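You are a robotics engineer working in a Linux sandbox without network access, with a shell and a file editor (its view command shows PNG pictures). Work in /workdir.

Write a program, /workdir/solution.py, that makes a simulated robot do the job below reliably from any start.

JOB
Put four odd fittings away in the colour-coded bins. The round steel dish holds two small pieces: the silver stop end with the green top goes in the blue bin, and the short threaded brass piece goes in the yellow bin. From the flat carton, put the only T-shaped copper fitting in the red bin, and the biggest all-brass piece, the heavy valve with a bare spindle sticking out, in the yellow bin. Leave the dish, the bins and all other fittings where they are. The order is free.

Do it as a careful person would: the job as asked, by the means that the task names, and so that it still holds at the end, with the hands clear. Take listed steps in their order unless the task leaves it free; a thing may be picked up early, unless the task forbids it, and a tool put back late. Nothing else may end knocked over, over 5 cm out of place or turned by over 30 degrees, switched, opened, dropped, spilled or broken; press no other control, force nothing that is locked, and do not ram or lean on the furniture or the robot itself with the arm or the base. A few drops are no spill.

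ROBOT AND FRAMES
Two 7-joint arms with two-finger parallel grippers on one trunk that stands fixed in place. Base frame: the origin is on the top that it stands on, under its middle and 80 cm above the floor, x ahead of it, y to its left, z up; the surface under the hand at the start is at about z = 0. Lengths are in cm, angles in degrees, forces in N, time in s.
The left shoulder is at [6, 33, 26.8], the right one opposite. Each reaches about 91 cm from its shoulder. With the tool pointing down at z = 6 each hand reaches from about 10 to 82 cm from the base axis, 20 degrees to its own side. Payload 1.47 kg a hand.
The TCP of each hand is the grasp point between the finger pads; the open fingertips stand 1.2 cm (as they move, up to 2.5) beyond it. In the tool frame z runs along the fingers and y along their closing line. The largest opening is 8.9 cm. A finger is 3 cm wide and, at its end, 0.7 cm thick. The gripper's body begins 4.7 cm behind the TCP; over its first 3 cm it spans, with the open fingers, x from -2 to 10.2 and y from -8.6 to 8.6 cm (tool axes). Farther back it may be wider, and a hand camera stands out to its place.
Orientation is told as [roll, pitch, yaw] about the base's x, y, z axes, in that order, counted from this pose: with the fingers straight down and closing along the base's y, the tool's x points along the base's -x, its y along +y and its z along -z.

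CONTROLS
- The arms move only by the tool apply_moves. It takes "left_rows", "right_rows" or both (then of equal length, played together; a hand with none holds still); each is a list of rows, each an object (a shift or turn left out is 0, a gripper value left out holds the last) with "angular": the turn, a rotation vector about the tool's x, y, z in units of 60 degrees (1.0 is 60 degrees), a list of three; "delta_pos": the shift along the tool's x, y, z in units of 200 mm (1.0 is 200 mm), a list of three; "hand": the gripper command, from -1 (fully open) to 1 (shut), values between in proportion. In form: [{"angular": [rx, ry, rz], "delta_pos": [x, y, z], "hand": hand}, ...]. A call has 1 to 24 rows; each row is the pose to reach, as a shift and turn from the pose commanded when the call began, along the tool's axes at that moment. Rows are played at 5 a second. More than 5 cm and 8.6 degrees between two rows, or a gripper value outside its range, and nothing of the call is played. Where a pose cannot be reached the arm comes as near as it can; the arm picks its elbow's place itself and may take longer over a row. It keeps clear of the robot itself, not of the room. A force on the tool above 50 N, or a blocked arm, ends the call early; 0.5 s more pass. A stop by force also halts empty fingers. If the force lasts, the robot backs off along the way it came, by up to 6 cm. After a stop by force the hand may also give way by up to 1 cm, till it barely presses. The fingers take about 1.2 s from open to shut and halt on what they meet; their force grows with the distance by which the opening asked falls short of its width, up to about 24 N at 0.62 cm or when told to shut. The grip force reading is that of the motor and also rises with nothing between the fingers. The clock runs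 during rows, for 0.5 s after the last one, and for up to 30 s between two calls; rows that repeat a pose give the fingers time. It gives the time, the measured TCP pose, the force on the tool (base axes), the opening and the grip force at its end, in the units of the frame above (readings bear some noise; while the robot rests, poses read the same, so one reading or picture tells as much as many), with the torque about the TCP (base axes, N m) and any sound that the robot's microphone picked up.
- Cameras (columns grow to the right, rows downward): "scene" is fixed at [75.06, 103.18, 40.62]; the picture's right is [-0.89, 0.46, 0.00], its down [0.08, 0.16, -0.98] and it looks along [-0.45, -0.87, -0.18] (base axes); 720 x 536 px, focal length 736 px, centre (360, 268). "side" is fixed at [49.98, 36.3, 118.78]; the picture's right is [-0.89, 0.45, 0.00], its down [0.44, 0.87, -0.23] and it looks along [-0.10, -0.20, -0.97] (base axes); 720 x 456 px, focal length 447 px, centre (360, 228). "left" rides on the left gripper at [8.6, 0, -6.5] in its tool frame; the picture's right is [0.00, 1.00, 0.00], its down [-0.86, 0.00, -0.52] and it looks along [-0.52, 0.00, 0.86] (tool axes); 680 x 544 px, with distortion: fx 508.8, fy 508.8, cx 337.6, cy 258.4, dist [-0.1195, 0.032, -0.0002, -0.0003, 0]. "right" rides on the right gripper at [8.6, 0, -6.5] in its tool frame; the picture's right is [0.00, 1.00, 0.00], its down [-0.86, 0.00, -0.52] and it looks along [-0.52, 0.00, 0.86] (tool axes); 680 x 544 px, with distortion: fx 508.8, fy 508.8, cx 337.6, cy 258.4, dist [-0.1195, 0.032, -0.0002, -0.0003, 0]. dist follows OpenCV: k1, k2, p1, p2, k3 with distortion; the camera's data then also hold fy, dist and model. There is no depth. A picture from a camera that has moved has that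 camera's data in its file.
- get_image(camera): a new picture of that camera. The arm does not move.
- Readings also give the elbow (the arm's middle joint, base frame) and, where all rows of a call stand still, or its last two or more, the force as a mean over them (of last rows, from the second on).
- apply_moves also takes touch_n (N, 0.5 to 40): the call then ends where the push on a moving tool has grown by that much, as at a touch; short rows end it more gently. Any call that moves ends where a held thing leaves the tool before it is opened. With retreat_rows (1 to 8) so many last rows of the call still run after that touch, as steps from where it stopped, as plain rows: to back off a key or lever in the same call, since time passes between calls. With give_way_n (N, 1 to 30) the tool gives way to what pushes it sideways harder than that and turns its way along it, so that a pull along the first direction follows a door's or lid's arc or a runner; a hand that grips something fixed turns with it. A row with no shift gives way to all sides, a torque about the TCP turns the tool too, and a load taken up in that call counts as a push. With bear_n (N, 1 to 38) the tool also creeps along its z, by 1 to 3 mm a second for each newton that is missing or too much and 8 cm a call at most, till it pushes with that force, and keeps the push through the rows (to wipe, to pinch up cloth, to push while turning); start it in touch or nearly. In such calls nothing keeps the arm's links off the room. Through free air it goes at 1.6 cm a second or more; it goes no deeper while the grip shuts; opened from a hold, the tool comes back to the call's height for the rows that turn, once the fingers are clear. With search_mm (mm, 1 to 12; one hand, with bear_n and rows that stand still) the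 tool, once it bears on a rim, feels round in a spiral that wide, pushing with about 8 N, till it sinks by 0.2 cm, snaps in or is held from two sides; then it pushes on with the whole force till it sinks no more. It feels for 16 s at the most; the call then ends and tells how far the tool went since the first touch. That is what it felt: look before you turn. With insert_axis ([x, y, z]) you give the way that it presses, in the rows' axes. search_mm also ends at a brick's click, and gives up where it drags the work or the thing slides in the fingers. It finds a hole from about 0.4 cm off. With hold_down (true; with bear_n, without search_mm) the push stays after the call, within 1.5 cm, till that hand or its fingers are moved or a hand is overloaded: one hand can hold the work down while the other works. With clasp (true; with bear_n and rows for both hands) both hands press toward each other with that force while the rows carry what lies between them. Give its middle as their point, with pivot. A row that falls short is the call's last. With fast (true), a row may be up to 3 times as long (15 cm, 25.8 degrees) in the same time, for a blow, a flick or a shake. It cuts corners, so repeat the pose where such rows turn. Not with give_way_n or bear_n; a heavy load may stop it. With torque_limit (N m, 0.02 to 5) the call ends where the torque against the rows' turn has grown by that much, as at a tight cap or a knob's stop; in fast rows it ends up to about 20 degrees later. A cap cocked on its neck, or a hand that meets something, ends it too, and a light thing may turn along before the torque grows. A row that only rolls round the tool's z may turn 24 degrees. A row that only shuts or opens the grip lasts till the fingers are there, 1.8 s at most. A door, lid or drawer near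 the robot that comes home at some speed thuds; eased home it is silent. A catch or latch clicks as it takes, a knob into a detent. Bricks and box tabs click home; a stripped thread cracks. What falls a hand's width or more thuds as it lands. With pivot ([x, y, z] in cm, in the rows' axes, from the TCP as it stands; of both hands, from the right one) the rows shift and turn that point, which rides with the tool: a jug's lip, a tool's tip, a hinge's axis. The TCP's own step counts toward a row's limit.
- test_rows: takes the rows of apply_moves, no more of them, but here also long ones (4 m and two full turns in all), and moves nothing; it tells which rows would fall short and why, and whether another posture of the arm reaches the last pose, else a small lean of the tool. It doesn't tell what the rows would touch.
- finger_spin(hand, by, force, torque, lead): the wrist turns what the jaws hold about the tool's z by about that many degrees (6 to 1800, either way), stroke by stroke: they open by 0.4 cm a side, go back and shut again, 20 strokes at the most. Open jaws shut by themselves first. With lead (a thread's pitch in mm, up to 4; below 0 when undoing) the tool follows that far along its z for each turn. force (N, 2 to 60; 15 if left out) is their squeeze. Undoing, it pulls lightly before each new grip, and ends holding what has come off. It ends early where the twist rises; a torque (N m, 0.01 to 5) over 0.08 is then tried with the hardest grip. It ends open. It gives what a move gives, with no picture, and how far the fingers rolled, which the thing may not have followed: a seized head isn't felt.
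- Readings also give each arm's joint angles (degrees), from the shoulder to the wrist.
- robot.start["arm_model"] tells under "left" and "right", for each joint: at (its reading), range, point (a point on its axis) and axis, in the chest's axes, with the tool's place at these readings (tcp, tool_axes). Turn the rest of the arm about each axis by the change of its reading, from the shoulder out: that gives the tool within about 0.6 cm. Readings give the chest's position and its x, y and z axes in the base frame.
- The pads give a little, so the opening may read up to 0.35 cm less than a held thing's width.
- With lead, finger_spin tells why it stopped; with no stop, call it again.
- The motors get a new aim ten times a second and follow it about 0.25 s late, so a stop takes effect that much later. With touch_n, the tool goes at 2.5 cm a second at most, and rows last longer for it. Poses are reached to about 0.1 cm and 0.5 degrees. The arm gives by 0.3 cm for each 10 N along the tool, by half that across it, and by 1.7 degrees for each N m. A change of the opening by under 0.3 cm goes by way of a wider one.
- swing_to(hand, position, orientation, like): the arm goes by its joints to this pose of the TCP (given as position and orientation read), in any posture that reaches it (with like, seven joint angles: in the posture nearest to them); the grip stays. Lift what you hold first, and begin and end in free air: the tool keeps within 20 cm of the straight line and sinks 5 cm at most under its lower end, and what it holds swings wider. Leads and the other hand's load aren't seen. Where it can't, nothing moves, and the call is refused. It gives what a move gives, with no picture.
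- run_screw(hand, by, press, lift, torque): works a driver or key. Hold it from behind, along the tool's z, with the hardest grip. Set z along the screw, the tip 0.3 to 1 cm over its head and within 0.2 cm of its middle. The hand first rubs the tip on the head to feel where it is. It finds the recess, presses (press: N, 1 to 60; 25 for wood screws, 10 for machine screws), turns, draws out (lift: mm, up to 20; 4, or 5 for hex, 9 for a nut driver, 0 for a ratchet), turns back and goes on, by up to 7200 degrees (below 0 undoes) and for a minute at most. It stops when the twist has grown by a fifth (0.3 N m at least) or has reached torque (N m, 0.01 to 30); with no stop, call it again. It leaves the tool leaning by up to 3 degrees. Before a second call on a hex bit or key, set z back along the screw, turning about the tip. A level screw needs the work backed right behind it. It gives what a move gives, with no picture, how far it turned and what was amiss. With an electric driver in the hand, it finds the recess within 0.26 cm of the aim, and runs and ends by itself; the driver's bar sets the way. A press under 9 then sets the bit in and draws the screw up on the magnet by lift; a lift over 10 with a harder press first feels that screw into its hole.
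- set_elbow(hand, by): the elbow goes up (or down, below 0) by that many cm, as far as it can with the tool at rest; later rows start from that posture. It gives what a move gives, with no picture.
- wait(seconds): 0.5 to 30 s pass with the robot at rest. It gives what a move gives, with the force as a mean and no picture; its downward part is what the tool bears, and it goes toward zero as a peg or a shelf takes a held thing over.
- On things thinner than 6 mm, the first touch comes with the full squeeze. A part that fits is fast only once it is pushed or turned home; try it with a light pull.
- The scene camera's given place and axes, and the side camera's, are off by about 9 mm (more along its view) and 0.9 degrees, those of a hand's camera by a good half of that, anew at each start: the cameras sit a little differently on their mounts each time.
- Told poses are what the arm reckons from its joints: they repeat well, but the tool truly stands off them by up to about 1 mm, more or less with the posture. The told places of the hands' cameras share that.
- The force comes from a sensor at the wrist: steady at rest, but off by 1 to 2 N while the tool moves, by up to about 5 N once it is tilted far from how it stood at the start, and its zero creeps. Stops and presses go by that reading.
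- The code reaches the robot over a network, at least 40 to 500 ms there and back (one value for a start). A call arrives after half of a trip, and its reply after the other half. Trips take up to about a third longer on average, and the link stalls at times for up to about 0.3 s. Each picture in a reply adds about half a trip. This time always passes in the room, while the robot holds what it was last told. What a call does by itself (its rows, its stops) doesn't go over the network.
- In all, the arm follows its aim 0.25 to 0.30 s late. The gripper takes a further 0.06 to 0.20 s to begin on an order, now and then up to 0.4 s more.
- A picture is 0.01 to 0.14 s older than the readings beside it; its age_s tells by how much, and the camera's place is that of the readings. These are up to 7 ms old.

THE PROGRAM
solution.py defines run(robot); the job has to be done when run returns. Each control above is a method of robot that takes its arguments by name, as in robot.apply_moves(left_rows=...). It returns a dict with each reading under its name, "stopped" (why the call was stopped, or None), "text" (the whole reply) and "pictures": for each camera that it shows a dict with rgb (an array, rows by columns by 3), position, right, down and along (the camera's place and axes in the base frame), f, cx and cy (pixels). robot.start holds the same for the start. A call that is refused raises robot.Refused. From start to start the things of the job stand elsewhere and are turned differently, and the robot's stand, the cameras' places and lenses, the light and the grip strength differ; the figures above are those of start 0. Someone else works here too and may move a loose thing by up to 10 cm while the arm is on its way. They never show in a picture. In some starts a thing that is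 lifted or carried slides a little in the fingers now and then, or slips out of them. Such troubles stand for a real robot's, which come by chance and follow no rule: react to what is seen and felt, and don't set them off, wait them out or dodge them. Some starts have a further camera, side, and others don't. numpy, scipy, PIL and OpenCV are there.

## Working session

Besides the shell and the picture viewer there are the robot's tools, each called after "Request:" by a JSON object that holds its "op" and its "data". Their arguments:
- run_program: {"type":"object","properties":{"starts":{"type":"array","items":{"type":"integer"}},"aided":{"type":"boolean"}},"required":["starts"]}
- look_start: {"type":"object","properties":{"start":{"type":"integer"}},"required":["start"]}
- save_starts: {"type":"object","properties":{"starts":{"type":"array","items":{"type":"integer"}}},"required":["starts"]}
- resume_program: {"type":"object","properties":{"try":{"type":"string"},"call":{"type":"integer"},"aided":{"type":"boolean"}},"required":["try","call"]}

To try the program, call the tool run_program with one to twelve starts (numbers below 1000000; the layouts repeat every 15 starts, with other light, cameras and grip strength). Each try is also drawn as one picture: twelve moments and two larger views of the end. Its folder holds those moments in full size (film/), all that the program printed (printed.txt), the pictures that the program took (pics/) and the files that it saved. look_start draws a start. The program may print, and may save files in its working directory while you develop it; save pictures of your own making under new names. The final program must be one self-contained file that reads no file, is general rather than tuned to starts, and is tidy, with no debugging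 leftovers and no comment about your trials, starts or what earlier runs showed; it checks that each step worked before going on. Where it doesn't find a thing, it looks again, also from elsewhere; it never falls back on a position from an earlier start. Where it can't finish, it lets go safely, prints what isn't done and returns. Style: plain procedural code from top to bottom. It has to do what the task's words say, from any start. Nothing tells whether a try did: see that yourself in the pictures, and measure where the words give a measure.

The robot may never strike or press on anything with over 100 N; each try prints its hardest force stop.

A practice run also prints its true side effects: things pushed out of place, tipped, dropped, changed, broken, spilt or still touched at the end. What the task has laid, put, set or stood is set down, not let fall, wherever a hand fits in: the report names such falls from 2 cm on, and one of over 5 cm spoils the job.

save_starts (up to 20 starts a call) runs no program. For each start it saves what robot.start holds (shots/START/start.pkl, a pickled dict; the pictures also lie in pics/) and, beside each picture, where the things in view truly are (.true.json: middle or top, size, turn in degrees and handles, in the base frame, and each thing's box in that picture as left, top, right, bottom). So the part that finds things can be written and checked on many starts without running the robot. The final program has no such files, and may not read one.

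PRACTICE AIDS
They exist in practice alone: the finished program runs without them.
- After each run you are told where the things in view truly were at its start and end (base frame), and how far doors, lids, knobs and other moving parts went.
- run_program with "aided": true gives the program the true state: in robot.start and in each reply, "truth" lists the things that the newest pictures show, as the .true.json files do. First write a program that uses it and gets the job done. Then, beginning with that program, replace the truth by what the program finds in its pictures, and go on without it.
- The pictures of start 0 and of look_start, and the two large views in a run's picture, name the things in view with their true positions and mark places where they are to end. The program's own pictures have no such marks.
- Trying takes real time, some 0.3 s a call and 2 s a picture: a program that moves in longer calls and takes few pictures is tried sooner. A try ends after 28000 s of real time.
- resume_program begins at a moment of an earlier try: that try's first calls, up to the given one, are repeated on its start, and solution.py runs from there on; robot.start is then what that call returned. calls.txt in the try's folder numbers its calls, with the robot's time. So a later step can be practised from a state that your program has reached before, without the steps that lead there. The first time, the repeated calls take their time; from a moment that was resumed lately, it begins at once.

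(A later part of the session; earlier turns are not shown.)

```bash
cd /workdir; ls; ls dev; wc -l dev/*.py; cat dev/see.py
```

```text
dev
pics
runs
shots
solution.py
start0
C.pkl
R.pkl
aided2.py
cam.py
data.py
lib0.py
m_right0.png
m_right1.png
m_side0.png
m_side1.png
motion.py
pieces.py
places.py
see.py
slips.py
t_cal.py
t_cal2.py
t_coarse.py
t_col.py
t_dish.py
t_err.py
t_piece.py
t_places.py
t_show.py
t_tune.py
v.png
v2.png
vision.py
  127 dev/aided2.py
   41 dev/cam.py
   30 dev/data.py
   40 dev/lib0.py
  183 dev/motion.py
  133 dev/pieces.py
   77 dev/places.py
  414 dev/see.py
   17 dev/slips.py
   24 dev/t_cal.py
   16 dev/t_cal2.py
   25 dev/t_coarse.py
   15 dev/t_col.py
   13 dev/t_dish.py
   18 dev/t_err.py
   16 dev/t_piece.py
   22 dev/t_places.py
   13 dev/t_show.py
   32 dev/t_tune.py
  124 dev/vision.py
 1380 total
"""Puts four fittings into their colour-coded bins, finding everything with the hand cameras.

Lengths are in cm, angles in degrees. A thing's pose is a 4 x 4 matrix in the base frame.
A hand's pose is [x, y, z, yaw, tilt], where a positive tilt lifts the camera's side.
"""
import cv2
import numpy as np
from scipy import ndimage
from scipy.spatial import cKDTree
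from scipy.spatial.transform import Rotation

JOBS = [('copper tee', 'red'), ('brass valve', 'yellow'), ('threaded piece', 'yellow'), ('stop end', 'blue')]

# Lowest hue, highest hue and least saturation.
COLOURS = {'copper': (2, 27, 0.2), 'brass': (28, 68, 0.2), 'green': (115, 190, 0.25),
           'red': (-22, 12, 0.3), 'yellow': (33, 62, 0.4), 'blue': (205, 240, 0.3)}

# parts: cylinders as (end, end, radius, colour); the first one's colour is the one searched for.
# rests: the ways the piece can lie, as (turn, height over the ground).
# grips: (point, closing direction, width).
AROUND = [(np.cos(a), np.sin(a), 0) for a in np.radians(range(0, 180, 15))]
PIECES = {
    'copper tee': {
        'source': 'carton',
        'parts': [((0, -4.45, 0), (0, 4.45, 0), 1.85, 'copper'), ((0, 0, 0), (4.65, 0, 0), 1.85, 'copper')],
        'rests': [((0, 0, 0), 1.85)],
        'grips': [((3.7, 0, 0), (0, 1, 0), 3.7), ((0, -3.8, 0), (1, 0, 0), 3.7), ((0, 3.8, 0), (1, 0, 0), 3.7)]},
    'brass valve': {
        'source': 'carton',
        'parts': [((0, -3.33, 0), (0, -2.04, 0), 2.72, 'brass'), ((0, -2.04, 0), (0, -1.3, 0), 1.25, 'brass'),
                  ((0, -1.3, 0), (0, 1.8, 0), 1.7, 'brass'), ((0, 1.8, 0), (0, 3.2, 0), 1.92, 'brass'),
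                  ((0, 0, 0), (3.55, 0, 0), 1.58, 'brass'), ((3.55, 0, 0), (5.25, 0, 0), 0.8, 'brass'),
                  ((5.25, 0, 0), (6.5, 0, 0), 0.28, 'brass')],
        'rests': [((-6, 15, 0), 2.45), ((186, 15, 0), 2.45)],
        'grips': [((0, 0, 0), (0, 1, 0), 6.6)]},
    'threaded piece': {
        'source': 'dish',
        'parts': [((0, 0, -1.5), (0, 0, 1.5), 1.0, 'brass'), ((0, 0, -0.3), (0, 0, 0.3), 1.22, 'brass')],
        'rests': [((90, 0, 0), 1.1), ((0, 0, 0), 1.5)],
        'grips': [((0, 0, 0), (0, 0, 1), 3.0)] + [((0, 0, 0), way, 2.4) for way in AROUND]},
    'stop end': {
        'source': 'dish',
        'parts': [((0, 0, -1.65), (0, 0, -0.7), 1.3, 'green'), ((0, 0, -0.7), (0, 0, 1.62), 1.1, None),
                  ((0, 0, 1.5), (0, 0, 1.65), 0.7, 'brass')],
        'rests': [((0, 0, 0), 1.65), ((85, 0, 0), 1.2), ((180, 0, 0), 1.65)],
        'grips': [((0, 0, 0), (0, 0, 1), 3.3)] + [((0, 0, 0.9), way, 2.2) for way in AROUND]},
}
GROUNDS = {'carton': (4.5, 0.2), 'dish': (0.9,)}

# A bin's x runs from its low mouth to its back wall.
BINS = ('red', 'yellow', 'blue')
BIN_RIM, BIN_LIP, BIN_FLOOR = 12.5, 6.9, 0.4
BIN_TOP_EDGES = [((-11.2, 7.35, BIN_RIM), (11.2, 7.35, BIN_RIM)), ((-11.2, -7.35, BIN_RIM), (11.2, -7.35, BIN_RIM)),
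                 ((11.72, -6.9, BIN_RIM), (11.72, 6.9, BIN_RIM))]
BIN_MOUTH_EDGES = [((-11.7, 6.4, BIN_RIM), (-11.6, 6.3, BIN_LIP)), ((-11.7, -6.4, BIN_RIM), (-11.6, -6.3, BIN_LIP)),
                   ((-11.65, -6.2, BIN_LIP), (-11.65, 6.2, BIN_LIP))]
BIN_FLOOR_CORNERS = [(-11, -6.7, BIN_FLOOR), (11, -6.7, BIN_FLOOR), (11, 6.7, BIN_FLOOR), (-11, 6.7, BIN_FLOOR)]
DISH_RIM_RADIUS, DISH_RIM, DISH_FLOOR_RADIUS, DISH_FLOOR = 7.4, 4.2, 6.3, 1.35

FULL_OPENING = 8.9
OPEN_FINGER_EDGES = [((1.2, 4.45, 1.1), (-1.2, 4.45, 1.1)), ((-1.47, 4.45, 0.8), (-1.47, 4.45, -0.3)),
                     ((1.42, 4.7, 1.15), (1.42, 5.1, 1.15)), ((1.5, 5.17, 1.0), (1.5, 5.17, -0.5))]
DOWN = np.diag([-1.0, 1.0, -1.0])

state = {}


# ---------------------------------------------------------------- geometry

def unit(vectors):
    return vectors / np.maximum(np.linalg.norm(vectors, axis=-1, keepdims=True), 1e-9)


def frame(place=(0, 0, 0), turn=(0, 0, 0)):
    matrix = np.eye(4)
    matrix[:3, :3] = Rotation.from_euler('xyz', turn, degrees=True).as_matrix()
    matrix[:3, 3] = place
    return matrix


def heading(vector):
    return np.degrees(np.arctan2(vector[1], vector[0]))


def to_base(pose, points):
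    return np.asarray(points) @ pose[:3, :3].T + pose[:3, 3]


def to_local(pose, points):
    return (np.asarray(points) - pose[:3, 3]) @ pose[:3, :3]


def place_contour(pose, contour):
    return np.hstack([to_base(pose, contour[:, :3]), contour[:, 3:] @ pose[:3, :3].T])


def polyline(corners, spacing=0.5):
    corners = np.array(corners, float)
    return np.concatenate([np.linspace(a, b, int(np.linalg.norm(b - a) / spacing) + 2)
                           for a, b in zip(corners, corners[1:])])


def strokes(lines, spacing):
    """A contour along straight lines: each row is a point and its tangent."""
    rows = []
    for a, b in np.array(lines, float):
        points = polyline([a, b], spacing)
        rows.append(np.hstack([points, np.tile(unit(b - a), (len(points), 1))]))
    return np.concatenate(rows)


def circle(centre, axis, radius, spacing):
    u, v = np.linalg.svd([axis])[2][1:]
    angles = np.linspace(0, 2 * np.pi, int(2 * np.pi * radius / spacing) + 4, endpoint=False)[:, None]
    cos, sin = np.cos(angles), np.sin(angles)
    return np.hstack([centre + radius * (cos * u + sin * v), cos * v - sin * u])


def inside(parts, points, margin=-0.01):
    result = np.zeros(points.shape[:-1], bool)
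    for a, b, radius, _ in parts:
        axis, offset = np.subtract(b, a), points - a
        length = np.linalg.norm(axis)
        along = offset @ axis / length
        within_ends = np.abs(along - length / 2) < length / 2 + margin
        result |= within_ends & ((offset ** 2).sum(-1) - along ** 2 < (radius + margin) ** 2)
    return result


def in_sight(parts, points, viewer):
    depths = np.geomspace(0.05, 8, 24)[:, None, None]
    return ~inside(parts, points + depths * unit(viewer - points)).any(0)


def surface(parts, spacing):
    return np.concatenate([circle(centre, np.subtract(b, a), radius, spacing)[:, :3]
                           for a, b, radius, _ in parts for centre in polyline([a, b], spacing)])


def contour_of(name, viewer):
    """The edges that a thing shows to a viewer, both in the thing's own frame."""
    if name == 'dish':
        return np.concatenate([circle((0, 0, DISH_RIM), (0, 0, 1), DISH_RIM_RADIUS, 0.3),
                               circle((0, 0, DISH_FLOOR), (0, 0, 1), DISH_FLOOR_RADIUS, 0.3)])
    if name in BINS:
        floor = strokes(list(zip(BIN_FLOOR_CORNERS, np.roll(BIN_FLOOR_CORNERS, 1, 0))), 0.4)
        rise = (viewer - floor[:, :3]) / viewer[2]
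        at_lip, at_rim = floor[:, :3] + rise * BIN_LIP, floor[:, :3] + rise * BIN_RIM
        seen = (np.abs(at_rim[:, 1]) < 7) & (at_rim[:, 0] < 10.7) & (at_lip[:, 0] > -11)
        return np.concatenate([strokes(BIN_TOP_EDGES + BIN_MOUTH_EDGES, 0.4), floor[seen]])
    parts, rows = PIECES[name]['parts'], []
    for a, b, radius, _ in parts:
        axis = unit(np.subtract(b, a))
        rows += [circle(end, axis, radius, 0.15) for end in (a, b)]
        toward = viewer - a - (viewer - a) @ axis * axis
        lean = radius / max(np.linalg.norm(toward), radius)
        for side in (-1, 1) if lean < 0.5 else ():
            out = radius * (lean * unit(toward) + side * np.sqrt(1 - lean ** 2) * np.cross(axis, unit(toward)))
            rows.append(strokes([(a + out, b + out)], 0.1))
    rows = np.concatenate(rows)
    across = np.abs((unit(viewer - rows[:, :3]) * rows[:, 3:]).sum(1)) < 0.8
    return rows[across & in_sight(parts, rows[:, :3], viewer)]


def fingertip(width):
    """How far the fingertips stand beyond the TCP at this opening."""
    return np.sqrt(5.5 ** 2 - (width / 2 - 0.9) ** 2) - 3.0


# ---------------------------------------------------------------- pictures

def edge_field(rgb):
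    """Each pixel's edge, as its strength times the cosine and sine of twice its normal's angle."""
    lab = cv2.GaussianBlur(cv2.cvtColor(rgb, cv2.COLOR_RGB2Lab) * np.float32([1, 2, 2]), (0, 0), 0.8)
    gx, gy = cv2.Sobel(lab, -1, 1, 0) / 8, cv2.Sobel(lab, -1, 0, 1) / 8
    xx, yy, xy = (gx * gx).sum(2), (gy * gy).sum(2), (gx * gy).sum(2)
    scale = 0.5 * (xx + yy) + cv2.GaussianBlur(xx + yy, (0, 0), 2.0) + 25
    return np.dstack([xx - yy, 2 * xy]) / scale[..., None]


def colour_share(picture, colour):
    if colour not in picture:
        low, high, least = COLOURS[colour]
        hsv = cv2.cvtColor(cv2.GaussianBlur(picture['rgb'], (0, 0), 0.8) + np.float32(3), cv2.COLOR_RGB2HSV)
        off = np.abs((hsv[..., 0] - (low + high) / 2 + 180) % 360 - 180) - (high - low) / 2
        share = np.clip(0.5 - off / 6, 0, 1) * np.clip(0.5 + (hsv[..., 1] - least) / 0.15, 0, 1)
        picture[colour] = cv2.dilate(share, np.ones((5, 5))) * picture['clear']
    return picture[colour]


def project(picture, points):
    seen = to_local(picture['camera'], points) @ picture['lens'].T
    return seen[..., :2] / np.maximum(seen[..., 2:], 1e-3)


def sample(image, pixels):
    return cv2.remap(image, np.clip(pixels, -9, 9999).astype(np.float32), None, cv2.INTER_LINEAR)


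def tool_frame(hand, reading):
    tool = frame(reading[hand + '_position'], reading[hand + '_orientation'])
    tool[:3, :3] = tool[:3, :3] @ DOWN
    return tool


def undistorted(hand, reading):
    raw = reading['pictures'][hand]
    lens = np.array([[raw['f'], 0, raw['cx']], [0, raw.get('fy', raw['f']), raw['cy']], [0, 0, 1]])
    return cv2.undistort(np.ascontiguousarray(raw['rgb']), lens, np.array(raw.get('dist', np.zeros(5)))), lens


def develop(hand, reading):
    """A hand camera's picture with its edges, its camera's pose, and a mask of what the fingers leave clear."""
    rgb, lens = undistorted(hand, reading)
    tool, width = tool_frame(hand, reading), reading[hand + '_gripper_width']
    picture = {'rgb': rgb, 'lens': lens, 'camera': tool @ state['mount'][hand]}
    picture['clear'] = np.ones(rgb.shape[:2], np.float32)
    for side in (-1, 1):
        corners = [(x, side * (width / 2 + y), fingertip(width) + z)
                   for x in (-1.6, 1.6) for y, z in ((-0.1, 0.1), (0.9, 0.1), (1.5, -2.0), (1.5, -4.3), (-0.1, -4.3))]
        cv2.fillConvexPoly(picture['clear'], cv2.convexHull(project(picture, to_base(tool, corners)).astype(np.int32)), 0)
    picture['edges'] = edge_field(rgb) * picture['clear'][..., None]
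    return picture


def edge_profiles(picture, contour, centre, offsets):
    """The edge strength across each contour point in view, and its shift in pixels per cm and degree of the model."""
    pixels = project(picture, contour[:, :3])
    points = contour[:, :3]
    normals = unit(project(picture, points + 0.01 * contour[:, 3:]) - pixels) @ [[0, 1], [-1, 0]]
    shifts = [*np.eye(3), *(np.cross(np.radians(axis), points - centre) for axis in np.eye(3))]
    slopes = np.stack([100 * ((project(picture, points + 0.01 * s) - pixels) * normals).sum(1) for s in shifts], 1)
    field = sample(picture['edges'], pixels[:, None] + offsets[:, None] * normals[:, None])
    nx, ny = normals.T[..., None]
    profiles = np.maximum(field[..., 0] * (nx * nx - ny * ny) + field[..., 1] * 2 * nx * ny, 0) ** 1.5
    return profiles, slopes, sample(picture['clear'], pixels[None])[0] > 0.5


def fit_contour(pictures, contour_from, pose, spread):
    """Moves a model by about its spread (shifts, turns) till its contour lies on the edges; gives pose and score."""
    random = np.random.default_rng(0)
    spread = np.array(spread, float) + 1e-4
    offsets = np.arange(-60, 60.1, 0.5)
    total = np.zeros(6)
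    for share in (1.0, 0.4, 0):
        found = []
        for picture in pictures:
            contour = place_contour(pose, contour_from(to_local(pose, picture['camera'][:3, 3])))
            found.append(edge_profiles(picture, contour, pose[:3, 3], offsets))
        profiles, slopes, seen = (np.concatenate(part) for part in zip(*found))
        if seen.mean() < 0.3:
            return pose, 0.0
        profiles, slopes = profiles[seen], slopes[seen]
        step, cover = np.zeros(6), np.diag((spread * share) ** 2)
        for _ in range(6 if share else 0):
            tries = random.multivariate_normal(step, cover, 500)
            moves = tries @ slopes.T
            smooth = ndimage.gaussian_filter1d(profiles, 0.5 * moves.std(0).mean() + 1, mode='constant')
            index = np.clip(moves * 2 + 120.5, 0, 240).astype(int) + len(offsets) * np.arange(len(slopes))
            costs = 0.002 * (((tries + total) / spread) ** 2).sum(1) - smooth.take(index).mean(1)
            best = tries[np.argsort(costs)[:40]]
            step, cover = best.mean(0), 0.7 * np.cov(best.T) + 0.3 * cover
        for sigma in np.linspace(1.6, 1.0, 12):
            near = profiles * np.exp(-0.5 * ((offsets - (slopes @ step)[:, None]) / sigma) ** 2)
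            prior = 0.01 * len(slopes) * sigma ** 3 / spread ** 2
            step = np.linalg.solve(slopes.T @ (near.sum(1)[:, None] * slopes) + np.diag(prior),
                                   slopes.T @ near @ offsets - prior * total)
        total += step
        pose = frame(pose[:3, 3] + step[:3], step[3:]) @ frame(-pose[:3, 3]) @ pose
    support = near.max(1) - profiles[:, np.abs(offsets - 0) < 12].mean(1)
    stretches = np.sort([stretch.mean() for stretch in np.array_split(support, 8 * len(pictures))])
    state['alt'] = (near.max(1).mean(), support.mean(), stretches[:len(stretches) // 2].mean(), near.sum(1).mean() / 5)
    return pose, near.max(1).mean() * min(1, seen.mean() / 0.8)


def calibrate(hand, readings):
    """Finds how a camera really sits on its hand, from the outline of the open fingers in its pictures."""
    start = state['robot'].start
    raw = start['pictures'][hand]
    told = frame(raw['position'])
    told[:3, :3] = np.transpose([raw['right'], raw['down'], raw['along']])
    told = np.linalg.inv(tool_frame(hand, start)) @ told
    for reading in readings:
        rgb, lens = undistorted(hand, reading)
        state['backlit'][hand] = np.maximum(state['backlit'].get(hand, 0), rgb.max(2))
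    silhouette = np.dstack([2 * np.clip(state['backlit'][hand], 55, 90)] * 3)
    picture = {'lens': lens, 'camera': np.eye(4), 'edges': edge_field(silhouette), 'clear': np.ones(rgb.shape[:2])}
    finger = strokes(OPEN_FINGER_EDGES, 0.05)
    fingers = place_contour(np.linalg.inv(told), np.concatenate([finger, finger * [1, -1, 1, 1, -1, 1]]))
    error, score = fit_contour([picture], lambda _: fingers, np.eye(4), [0.35, 0.35, 0.6, 0.3, 0.3, 0.3])
    if score > state['mount score'].get(hand, -1):
        state['mount'][hand], state['mount score'][hand] = told @ np.linalg.inv(error), score


def plane_to_pixels(picture, height):
    matrix = picture['lens'] @ np.linalg.inv(picture['camera'])[:3]
    return np.column_stack([matrix[:, 0], matrix[:, 1], matrix[:, 2] * height + matrix[:, 3]])


def relief(pictures, heights):
    """Points in space along the first picture's edges, each at the height where the other pictures agree with it."""
    details = []
    for picture in pictures:
        lab = cv2.cvtColor(picture['rgb'], cv2.COLOR_RGB2Lab).astype(np.float32)
        detail = cv2.GaussianBlur(lab, (0, 0), 0.8) - cv2.GaussianBlur(lab, (0, 0), 3)
        energy = np.sqrt(cv2.GaussianBlur((detail ** 2).sum(2), (0, 0), 3))
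        details.append(detail * (picture['clear'] / (energy + 3))[..., None])
    first = pictures[0]
    rows, columns = np.multiply(np.nonzero(np.linalg.norm(first['edges'][::2, ::2], axis=2) > 0.3), 2)
    costs = np.zeros((len(heights), len(rows)))
    for cost, height in zip(costs, heights):
        for picture, detail in zip(pictures[1:], details[1:]):
            warp = plane_to_pixels(picture, height) @ np.linalg.inv(plane_to_pixels(first, height))
            moved = cv2.warpPerspective(detail, warp, detail.shape[1::-1], flags=cv2.INTER_LINEAR | cv2.WARP_INVERSE_MAP)
            cost += cv2.blur((moved - details[0]) ** 2, (9, 9))[rows, columns].sum(1)
    best, least = costs.argmin(0), costs.min(0)
    rival = np.where(np.abs(np.arange(len(heights))[:, None] - best) > 4, costs, np.inf).min(0)
    energy = cv2.blur(details[0] ** 2, (9, 9))[rows, columns].sum(1)
    sure = (least < 0.65 * rival) & (least < 0.7 * energy) & (best < len(heights) - 1)
    rays = np.column_stack([columns, rows, np.ones(len(rows))])[sure] @ np.linalg.inv(first['lens']).T
    rays, origin = rays @ first['camera'][:3, :3].T, first['camera'][:3, 3]
    points = origin + rays * ((heights[best[sure]] - origin[2]) / rays[:, 2])[:, None]
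    return points[cKDTree(points).query_ball_point(points, 0.015 * origin[2], return_length=True) >= 6]


# ---------------------------------------------------------------- recognising things

def tint(name, viewer):
    """A thing's colours, each with the points of it that a viewer sees, in the thing's own frame."""
    if name in BINS:
        return {name: np.mgrid[-10:11.6:0.4, -7.2:7.3:0.4, BIN_RIM:BIN_RIM + 1].reshape(3, -1).T}
    parts, patches = PIECES[name]['parts'] if name in PIECES else [], {}
    for colour in dict.fromkeys(part[3] for part in parts if part[3]):
        points = surface([part for part in parts if part[3] == colour], 0.2)
        patches[colour] = points[in_sight(parts, points, viewer)]
    return {colour: points for colour, points in patches.items() if len(points)}


def fit(name, pictures, pose, spread):
    """Fits a thing near a pose; gives the pose and a score for both its edges and its colours."""
    pose, score = fit_contour(pictures, lambda viewer: contour_of(name, viewer), pose, spread)
    shares = {}
    for picture in pictures:
        for colour, points in tint(name, to_local(pose, picture['camera'][:3, 3])).items():
            pixels = project(picture, to_base(pose, points))[None]
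            seen = sample(picture['clear'], pixels).sum() + 1
            shares.setdefault(colour, []).append(sample(colour_share(picture, colour), pixels).sum() / seen)
    state['debug'] = (score, {c: round(float(max(s)), 2) for c, s in shares.items()})
    for colour, share in shares.items():
        score *= min(1, max(share) / (0.12 if colour == 'green' else 0.5))
    return pose, score


def stamp(points, values, half):
    image = np.zeros((2 * half + 1, 2 * half + 1, values.shape[1]), np.float32)
    index = np.clip(np.rint(points[:, :2]).astype(int) + half, 0, 2 * half)
    np.add.at(image, (index[:, 1], index[:, 0]), values / len(points))
    return cv2.GaussianBlur(image, (0, 0), 1.0)


def sweep(name, picture, pixel, rest, height):
    """Slides and turns a resting thing over the ground near one pixel; gives its best places as (score, pose)."""
    above = to_local(rest, (0, 0, 1000))
    contour = place_contour(rest, contour_of(name, above))
    colour, patch = next(iter(tint(name, above).items()), (None, contour[:, :3]))
    size = np.linalg.norm(contour[:, :2], axis=1).max()
    cell = max(0.035 * size, 0.1)
    half = int(size / cell) + 10
    origin, axes = picture['camera'][:3, 3], picture['camera'][:3, :3]
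    ray = axes @ np.linalg.solve(picture['lens'], (*pixel, 1))
    distance = (height - origin[2]) / ray[2]
    plane = frame(origin + distance * ray, (0, 0, heading(axes[:, 0])))
    reach = int(0.26 * distance / cell) + half
    grid = to_base(plane, cell * np.mgrid[0:1, -reach:reach + 1, -reach:reach + 1][::-1, 0].transpose(1, 2, 0))
    pixels = project(picture, grid)
    clear = cv2.erode(sample(picture['clear'], pixels), np.ones((5, 5)))
    share = sample(colour_share(picture, colour), pixels) if colour else 0 * clear
    features = np.dstack([edge_field(sample(picture['rgb'], pixels)) * clear[..., None], 0.5 * share])
    slant = np.eye(4) / cell
    slant[:2, 2] = -(ray @ plane[:3, :2]) / ray[2] / cell
    is_round = np.abs(cKDTree(contour[:, :3]).query(to_base(frame(turn=(0, 0, 50)), contour[:, :3]))[0]).max() < 0.3
    yaws = [0] if is_round else np.arange(0, 360, 4 if name in BINS else 9)
    scores = []
    for yaw in yaws:
        flat = slant @ frame((0, 0, rest[2, 3] * 0 - height), (0, 0, yaw))
        line = place_contour(flat, contour)
        double = 2 * np.arctan2(line[:, 4], line[:, 3])
        blot = stamp(to_base(flat @ rest, patch), np.ones((len(patch), 1)), half)
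        template = np.dstack([stamp(line, -np.column_stack([np.cos(double), np.sin(double)]), half),
                              blot - 0.6 * cv2.blur(blot, (half // 2 * 2 + 1,) * 2)])
        scores.append(cv2.matchTemplate(features, template, cv2.TM_CCORR))
    best, turned = np.max(scores, 0), np.argmax(scores, 0)
    peaks = np.argwhere(best == ndimage.maximum_filter(best, half // 2 * 2 + 1))
    return [(best[r, c], frame((*grid[r + half, c + half, :2], 0), (0, 0, heading(axes[:, 0]) + yaws[turned[r, c]])) @ rest)
            for r, c in peaks]


def recognise(name, pictures):
    """Searches a set of pictures for a bin, the dish or a piece; gives the likely poses with scores, best first."""
    if name in PIECES:
        rests = [(frame((0, 0, ground + lift), turn), ground + lift)
                 for turn, lift in PIECES[name]['rests'] for ground in GROUNDS[PIECES[name]['source']]]
        spread = [0.35, 0.35, 0.6, 3, 3, 4]
    else:
        rests, spread = [(frame(), BIN_RIM if name in BINS else DISH_RIM)], [0.7, 0.7, 0, 0, 0, 2]
    rows, columns = pictures[0]['clear'].shape
    pixels = [(u * columns / 6, v * rows / 11) for u, v in ((1, 2), (3, 2), (5, 2), (1, 6), (3, 6), (5, 6), (3, 9))]
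    guesses = [guess for rest, height in rests for pixel in pixels for guess in sweep(name, pictures[0], pixel, rest, height)]
    guesses.sort(key=lambda guess: -guess[0])
    distinct = []
    for score, pose in guesses:
        if len(distinct) < 6 and all(np.abs(pose - other).max() > 0.8 for other in distinct):
            distinct.append(pose)
    return sorted((fit(name, pictures, pose, spread) for pose in distinct), key=lambda found: -found[1])
```

```bash
cd /workdir; cat dev/motion.py; cat dev/aided2.py
```

```text
import pickle, time
import cv2
import numpy as np
from scipy.spatial import cKDTree
from scipy.spatial.transform import Rotation

DOWN = np.diag([-1.0, 1.0, -1.0])
FULL_OPENING = 8.9
BIN_LENGTH, BIN_WIDTH, BIN_RIM, BIN_LIP, BIN_FLOOR = 23.5, 14.6, 12.5, 6.9, 0.4
state = {}

def turn(yaw):
    return Rotation.from_euler('z', yaw, degrees=True).as_matrix()

def tool_axes(pose):
    return Rotation.from_euler('yz', [pose[4], pose[3]], degrees=True).as_matrix() @ DOWN

def shoulder(hand):
    return np.array(state['robot'].start['arm_model'][hand]['point'][0][:2])

def bearing(hand, place):
    d = np.asarray(place[:2]) - shoulder(hand)
    return np.degrees(np.arctan2(d[1], d[0]))

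def hand_pose(hand):
    r = state['reading']
    place = r[hand + '_position']
    _, tilt, yaw = r[hand + '_orientation']
    wrist = r[hand + '_joint angles'][6] * (1 if hand == 'left' else -1)
    yaw += 360 * round((bearing(hand, place) + wrist - 180 - yaw) / 360)
    return np.array([*place, yaw, tilt])

def make_pose(hand, place, yaw, tilt):
    yaw += 360 * round((bearing(hand, place) - 180 - yaw) / 360)
    return np.array([*place, yaw, tilt], float)

def at_height(pose, z):
    return np.array([pose[0], pose[1], z, pose[3], pose[4]])

def rows_for(hand, poses):
    r = state['reading']
    axes = Rotation.from_euler('xyz', r[hand + '_orientation'], degrees=True).as_matrix() @ DOWN
    return [{'delta_pos': (axes.T @ (p[:3] - r[hand + '_position']) / 20).tolist(),
             'angular': (Rotation.from_matrix(axes.T @ tool_axes(p)).as_rotvec(degrees=True) / 60).tolist()} for p in poses]

def measure(path, step, angle):
    d = np.diff(path, axis=0)
    lengths = np.maximum(np.linalg.norm(d[:, :3], axis=1) / step, np.linalg.norm(d[:, 3:], axis=1) / angle)
    return np.concatenate([[0], np.cumsum(lengths + 1e-6)])

def along(path, marks, where):
    return np.stack([np.interp(where, marks, path[:, k]) for k in range(5)], 1)

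def play(hand, rows, **options):
    r = state['reading'] = state['robot'].apply_moves(**{hand + '_rows': rows}, **options)
    log(hand, len(rows), options)
    return r

def move(hand, poses, step=4.0, **options):
    path = np.array([hand_pose(hand), *poses])
    marks = measure(path, step, 7.5)
    legs = int(marks[-1] // 21.5) + 1
    for leg in range(legs):
        n = int(np.ceil(marks[-1] / legs)) + 2
        speeds = np.minimum(np.minimum(np.arange(1, n + 1), np.arange(n, 0, -1)), 3) if n > 4 else np.ones(n)
        where = (leg + np.cumsum(speeds) / speeds.sum()) * marks[-1] / legs
        goals = along(path, marks, where)
        r = play(hand, rows_for(hand, goals), **options)
        if r['stopped'] or np.linalg.norm(hand_pose(hand)[:3] - goals[-1][:3]) > 1.0:
            return False
    return True

def reachable(hand, poses):
    path = np.array([hand_pose(hand), *poses])
    marks = measure(path, 30, 40)
    where = np.unique(np.concatenate([marks[1:], np.arange(1, marks[-1])]))[-24:]
    text = state['robot'].test_rows(**{hand + '_rows': rows_for(hand, along(path, marks, where))})['text']
    if 'every row is in reach' not in text: print('   unreachable', np.round(poses[-1], 1), text[:200])
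    return 'every row is in reach' in text

def around_shoulder(hand, a, b, depth=2):
    line = a + np.linspace(0, 1, 21)[:, None] * (b - a)
    radii = np.linalg.norm(line[:, :2] - shoulder(hand), axis=1)
    if depth == 0 or radii.min() > min(radii[0], radii[-1], 26) - 2:
        return [b]
    via = (a + b) / 2
    via[:2] = shoulder(hand) + 26 * turn((bearing(hand, a) + bearing(hand, b)) / 2)[:2, 0]
    return around_shoulder(hand, a, via, depth - 1) + around_shoulder(hand, via, b, depth - 1)

def route(hand, goal, height):
    start = hand_pose(hand)
    a, b = at_height(start, max(height, start[2])), at_height(goal, max(height, goal[2]))
    return [a, *around_shoulder(hand, a, b), goal]

def set_opening(hand, width):
    r = play(hand, [{'hand': float(np.clip(1 - 2 * width / FULL_OPENING, -1, 1))}] * 2)
    return r[hand + '_gripper_width']

def fingertip(width):
    return np.sqrt(5.5 ** 2 - (width / 2 - 0.9) ** 2) - 3.0

def outline(corners, spacing=0.5):
    corners = np.array(corners, float)
    return np.concatenate([np.linspace(a, b, int(np.linalg.norm(b - a) / spacing) + 2) for a, b in zip(corners, corners[1:])])

def hand_points(width):
    tip, inner, knuckle = fingertip(width), width / 2, 5.3 + 0.43 * width
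    quarter = [outline([(0, inner, tip), (1.5, inner, tip), (1.5, inner + 0.8, tip), (0, inner + 0.8, tip)]),
               outline([(1.5, inner, tip), (1.5, inner, tip - 4.3)]),
               outline([(0, inner + 1.4, tip - 1), (1.5, inner + 1.4, tip - 1), (1.5, inner + 1.4, tip - 4.3), (0.8, inner + 2.0, tip - 4.5), (0.8, knuckle, tip - 6.8), (0.8, knuckle, tip - 8.2), (0.8, 5.2, -9)]),
               outline([(0, 5.2, -4.7), (2.2, 5.0, -4.7), (2.5, 4.2, -4.7), (2.5, 0, -4.7), (3.8, 0, -15), (4.2, 0, -22)]),
               outline([(2.4, 4.8, -4.7), (3.2, 4.4, -15)])]
    half = np.concatenate(quarter + [q * [-1, 1, 1] for q in quarter] + [
        outline([(-3.0, 1.7, -8.2), (-5.8, 1.7, -8.2), (-5.8, 0, -8.2), (-5.8, 1.7, -8.2), (-5.8, 1.7, -12.8)]),
        outline([(3.6, 0.5, -11.8), (7.2, 1.4, -8.2), (9.5, 1.4, -6.5), (9.5, 0, -6.5), (9.5, 1.4, -6.5), (11.2, 1.4, -8.6)])])
    return np.concatenate([half, half * [1, -1, 1]])

def cylinder_points(parts):
    points = []
    for a, b, radius in parts:
        a, b = np.array(a, float), np.array(b, float)
        u, v = np.linalg.svd((b - a)[None])[2][1:]
        angles = np.linspace(0, 2 * np.pi, 12, endpoint=False)[:, None]
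        ring = radius * (np.cos(angles) * u + np.sin(angles) * v)
        points += [c + ring for c in outline([a, b], 0.8)]
    return np.concatenate(points)

CELL, MAP_CORNER, MAP_SHAPE = 0.2, np.array([-20.0, -70.0]), (600, 800)
MARGINS = (0, 0.2, 0.4, 0.6, 0.8, 1.0, 1.4)

def cells(points):
    index = np.rint((points[..., :2] - MAP_CORNER) / CELL).astype(int)
    return np.clip(index[..., 0], 0, MAP_SHAPE[0] - 1), np.clip(index[..., 1], 0, MAP_SHAPE[1] - 1)

def bin_points(box):
    l, w = BIN_LENGTH / 2, BIN_WIDTH / 2
    walls = [outline([(d - l, w - 1.3, BIN_RIM), (d - l, w - d, BIN_RIM), (l - d, w - d, BIN_RIM), (l - d, d - w, BIN_RIM), (d - l, d - w, BIN_RIM), (d - l, 1.3 - w, BIN_RIM)], 0.1) for d in (-0.3, 0, 0.2)]
    lip = [outline([(d - l, w, BIN_LIP), (d - l, -w, BIN_LIP)], 0.1) for d in (0, 0.3, 0.6)]
    return np.concatenate(walls + lip) @ turn(box[2]).T + [box[0], box[1], 0]

def height_maps(points):
    heights = np.full(MAP_SHAPE, -5.0, np.float32)
    np.maximum.at(heights, cells(points), points[:, 2])
    discs = [cv2.getStructuringElement(cv2.MORPH_ELLIPSE, (2 * round(m / CELL) + 3,) * 2) for m in MARGINS]
    return [cv2.dilate(heights, disc) + 0.4 * m for disc, m in zip(discs, MARGINS)]

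def clearance(points, places, maps):
    room = np.zeros(len(places))
    left = np.arange(len(places))
    for k, (margin, heights) in enumerate(zip(MARGINS, maps)):
        where = places[left, None] + points
        depth = np.maximum(heights[cells(where)] - where[..., 2], 0)
        hit = depth.max(1) > 0
        room[left] = np.where(hit, (MARGINS[k - 1] + 0.2 if k else 0) - np.minimum(depth.sum(1) / 200, 0.19 if k else 3), margin + 0.2)
        left = left[~hit]
        if not len(left): break
    return room

TEE = [((0, -4.45, 0), (0, 4.45, 0), 1.85), ((0, 0, 0), (4.65, 0, 0), 1.85)]
VALVE = [((0, 1.7, 0), (0, 3.2, -0.3), 2.1), ((0, -1.8, 0.2), (0, -3.4, 0.35), 2.7), ((0, -1.8, 0), (0, 1.8, 0), 1.7), ((0, 0, 0), (4.0, 0, -1.0), 1.55), ((4, 0, -1), (6.1, 0, -1.5), 0.7)]
NIPPLE = [((0, -1.5, 0), (0, 1.5, 0), 1.1)]
STOP = [((0, 0, -1.65), (0, 0, 1.65), 1.3)]

last = {}
say = print
LOG = open('log.txt', 'w')
def print(*a):
    say(*a, file=LOG, flush=True)
def log(hand, n, options):
    r = state['reading']
    print(f"  t={r['t']} {hand} n={n} {options or ''} pos={r[hand+'_position']} ori={r[hand+'_orientation']} w={r[hand+'_gripper_width']} gf={r[hand+'_gripper_force']} F={r[hand+'_wrist_force']} J={np.round(r[hand+'_joint angles']).astype(int).tolist()}", (r['stopped'] or '')[:90].replace('the force on the tool changed by as much as was asked; the comman','TOUCH'), *[f'{k}: {v}' for k, v in r.items() if 'sound' in k or 'reach' in k or 'hear' in k])
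    watch(r)

def watch(r):
    for t in r.get('truth', []):
        if 'size' not in t: continue
        key = t['name']
        if key == 'parts bin':
            key = 'red' if t['centre'][1] < 26 else 'yellow' if t['centre'][1] < 43 else 'blue'
        elif key not in ('test clamp', 'copper tee', 'gate valve', 'brass nipple', 'press stop end', 'steel parts dish'): continue
        now = (t['centre'], t['yaw'], t['tilt'])
        if key in last and (np.linalg.norm(np.subtract(now[0], last[key][0])) > 0.15 or abs(now[1] - last[key][1]) > 2): print('      truth', key, now)
        last[key] = now

shots = []
def snap(cam, tag):
    r = state['robot'].get_image(camera=cam); watch(r)
    p = dict(r['pictures'][cam]); p['png'] = cv2.imencode('.png', p.pop('rgb'))[1]
    shots.append(dict(tag=tag, cam=cam, pic=p, truth=dict(last), all=r['truth'], reading={k: v for k, v in state['reading'].items() if k not in ('pictures', 'truth', 'text')}))
    return r

def true_piece(name):
    c, yaw, tilt = last[name]
    c = np.array(c)
    d = turn(yaw)[:, 0]
    if name == 'copper tee': return c - 1.4 * d, yaw, TEE, [((0, -3.8, 0), 0, 3.6), ((0, 3.8, 0), 0, 3.6)], 1.85
    if name == 'gate valve': return c - 1.62 * d + [0, 0, 0.4], yaw, VALVE, [((0, 0.1, 0.3), 90, 6.6)], 2.4
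    if name == 'brass nipple': return c, yaw, NIPPLE, [((0, 0, 0), 0, 2.4), ((0, 0, 0), 90, 3.0)], 1.1
    return c, yaw, STOP, [((0, 0, 0.9), a, 2.2) for a in (45, 60, 30, 90, 120, 150, 0)], 1.65

def view(hand, target, distance, yaw, tilt=20):
    pose = make_pose(hand, target, yaw, tilt)
    R = tool_axes(pose)
    pose[:3] -= R @ (np.array([8.6, 0, -6.5]) + distance * np.array([-0.52, 0, 0.856]))
    return pose

def views(hand, pose, tag, base=3.0, height=22, n=3):
    if np.linalg.norm(hand_pose(hand)[:2] - pose[:2]) > 12: height = 35
    move(hand, route(hand, pose, height)); snap(hand, tag + '0')
    for k, d in enumerate([(-base * 0.87, base / 2, 0), (-base * 0.87, -base / 2, 0)][:n - 1]):
        move(hand, [pose + [*(turn(pose[3]) @ d), 0, 0]]); snap(hand, tag + str(k + 1))

def box_of(colour):
    c, byaw, _ = last[colour]
    return np.array([c[0], c[1], byaw + 90])

def do(name, hand, colour, lookyaw):
    print('=====', name)
    for attempt in range(3):
        set_opening(hand, 8.9)
        centre = true_piece(name)[0]
        if centre[2] < -3: return
        views(hand, view(hand, centre, 25, lookyaw), name + ' close')
        centre, yaw, parts, grasps, rest = true_piece(name)
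        floor = centre[2] - rest
        chosen = None
        for tilt in (20, 10, 0):
            options = []
            for point, direction, width in grasps:
                for flip in (-90, 90):
                    g = centre + turn(yaw) @ point
                    pose = make_pose(hand, g, yaw + direction + flip, tilt)
                    R = tool_axes(pose)
                    pose[:3] = g - R[:, 2] * (fingertip(width) - 0.9)
                    lowest = (pose[:3] + hand_points(width) @ R.T)[:, 2].min()
                    pose[2] += max(0, floor + 0.3 - lowest)
                    held = (centre + cylinder_points(parts) @ turn(yaw).T - pose[:3]) @ R
                    if held[:, 0].max() > 3.8: continue
                    options.append((abs(pose[3] - lookyaw), pose, held, width))
            for _, pose, held, width in sorted(options, key=lambda o: o[0]):
                if reachable(hand, route(hand, at_height(pose, 18), 18) + [pose]):
                    chosen = pose; break
            if chosen is not None: break
        if chosen is None: say(name, 'no grasp'); return
        print('grasp', np.round(pose, 1), width)
        set_opening(hand, width + (0.8 if name == 'gate valve' else 1.6))
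        move(hand, route(hand, at_height(pose, 18), 18) + [at_height(pose, pose[2] + 6)])
        snap(hand, name + ' hover')
        if np.linalg.norm(true_piece(name)[0] - centre) > 0.3:
            say(name, 'MOVED', centre, true_piece(name)[:2]); print('MOVED'); move(hand, [at_height(pose, 22)]); continue
        move(hand, [pose], step=1.0, touch_n=5)
        snap(hand, name + ' down')
        w = set_opening(hand, 0)
        if w < width - 1:
            say(name, 'MISSED'); print('MISSED'); set_opening(hand, width + 1.5); move(hand, [at_height(pose, 22)]); snap(hand, name + ' missed'); continue
        move(hand, [at_height(pose, pose[2] + 5)], step=1.5)
        move(hand, [at_height(pose, 20)], step=3)
        snap(hand, name + ' lifted')
        if state['reading'][hand + '_gripper_width'] < 1:
            say(name, 'LOST', state['reading']['t']); print('LOST'); snap('side', name + ' lost'); continue
        for again in range(3):
            box = box_of(colour)
            inside = {'red': [(1.5, -2.5, 1.3), (8.5, 3.0, 1.3)], 'blue': [(1.5, 2.4, 1.4), (-1.5, 2.4, 1.4), (1.5, -0.8, 1.4), (6.8, 1.4, 3.8)], 'yellow': state.get('in yellow', [])}[colour]
            pts = [[*(box[:2] + turn(box[2])[:2, :2] @ (a + r * np.cos(t), b + r * np.sin(t))), 4.3] for a, b, rr in inside for r in np.arange(0, rr, 0.2) for t in np.arange(0, 6.3, 0.1)]
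            maps = height_maps(np.concatenate([bin_points(box_of(c)) for c in ('red', 'yellow', 'blue')] + [np.reshape(pts, (-1, 3))]))
            options = []
            grid = np.array([(a, b, 0) for a in np.arange(-9, 9.1, 1.0) for b in np.arange(-5, 5.1, 0.25)])
            for dy in (-90, 90):
                for tilt in (20, 23):
                    p = make_pose(hand, [*box[:2], 0], box[2] + dy, tilt)
                    R = tool_axes(p)
                    body = np.concatenate([hand_points(width + 1.0), held]) @ R.T
                    places = grid @ turn(box[2]).T + [*box[:2], BIN_FLOOR - (held @ R.T)[:, 2].min()]
                    room = clearance(body, places, maps)
                    k = np.argmax(room + 0.002 * grid[:, 0] * (-1 if name == 'brass nipple' else 0) - 0.001 * np.abs(grid[:, 0]))
                    options.append((room[k] - 0.5 * (R[1, 0] < 0), room[k], make_pose(hand, places[k], p[3], tilt), grid[k]))
            options.sort(key=lambda o: -o[0])
            print('options', [(round(o[1], 2), o[2][3:].tolist(), o[3][:2].tolist()) for o in options])
            for _, room, put, g in options:
                if reachable(hand, route(hand, at_height(put, 20), 20) + [put]): break
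            move(hand, route(hand, at_height(put, 20), 20), step=3)
            snap(hand, name + ' over bin')
            if np.linalg.norm(box_of(colour) - box) < 0.3: break
            say(colour, 'BIN MOVED'); print('BIN MOVED')
        if state['reading'][hand + '_gripper_width'] < 1:
            say(name, 'LOST', state['reading']['t']); print('LOST'); snap('side', name + ' lost'); continue
        print('put', np.round(put, 1), room, g)
        move(hand, [at_height(put, 15)], step=3)
        move(hand, [at_height(put, put[2] + 1.0)], step=2, touch_n=5) and move(hand, [at_height(put, put[2] - 1)], step=0.3, touch_n=3)
        set_opening(hand, state['reading'][hand + '_gripper_width'] + 1.0)
        move(hand, [at_height(hand_pose(hand), 22)], step=2)
        set_opening(hand, 8.9)
        views(hand, view(hand, [*box[:2], 2], 33, put[3]), name + ' after')
        if colour == 'yellow': state['in yellow'] = [(g[0], g[1], 4 if name == 'gate valve' else 2)]
        return

def run(robot):
    state['robot'] = robot; state['reading'] = robot.start; watch(robot.start)
    try:
        snap('left', 'start'); snap('right', 'start')
        views('right', view('right', [45, -15, 4], 45, -30, 20), 'survey carton', 5, 33)
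        views('left', view('left', [38, 55, 0], 50, -90, 20), 'survey far', 5, 33)
        views('left', view('left', [30, 20, 0], 50, -90, 20), 'survey near', 5, 33)
        do('brass nipple', 'left', 'yellow', -160)
        do('press stop end', 'left', 'blue', -135)
        do('gate valve', 'left', 'yellow', -264)
        move('left', route('left', make_pose('left', [33, 48, 35], -150, 0), 35))
        do('copper tee', 'right', 'red', -10)
    finally:
        pickle.dump(shots, open('shots.pkl', 'wb'))
```

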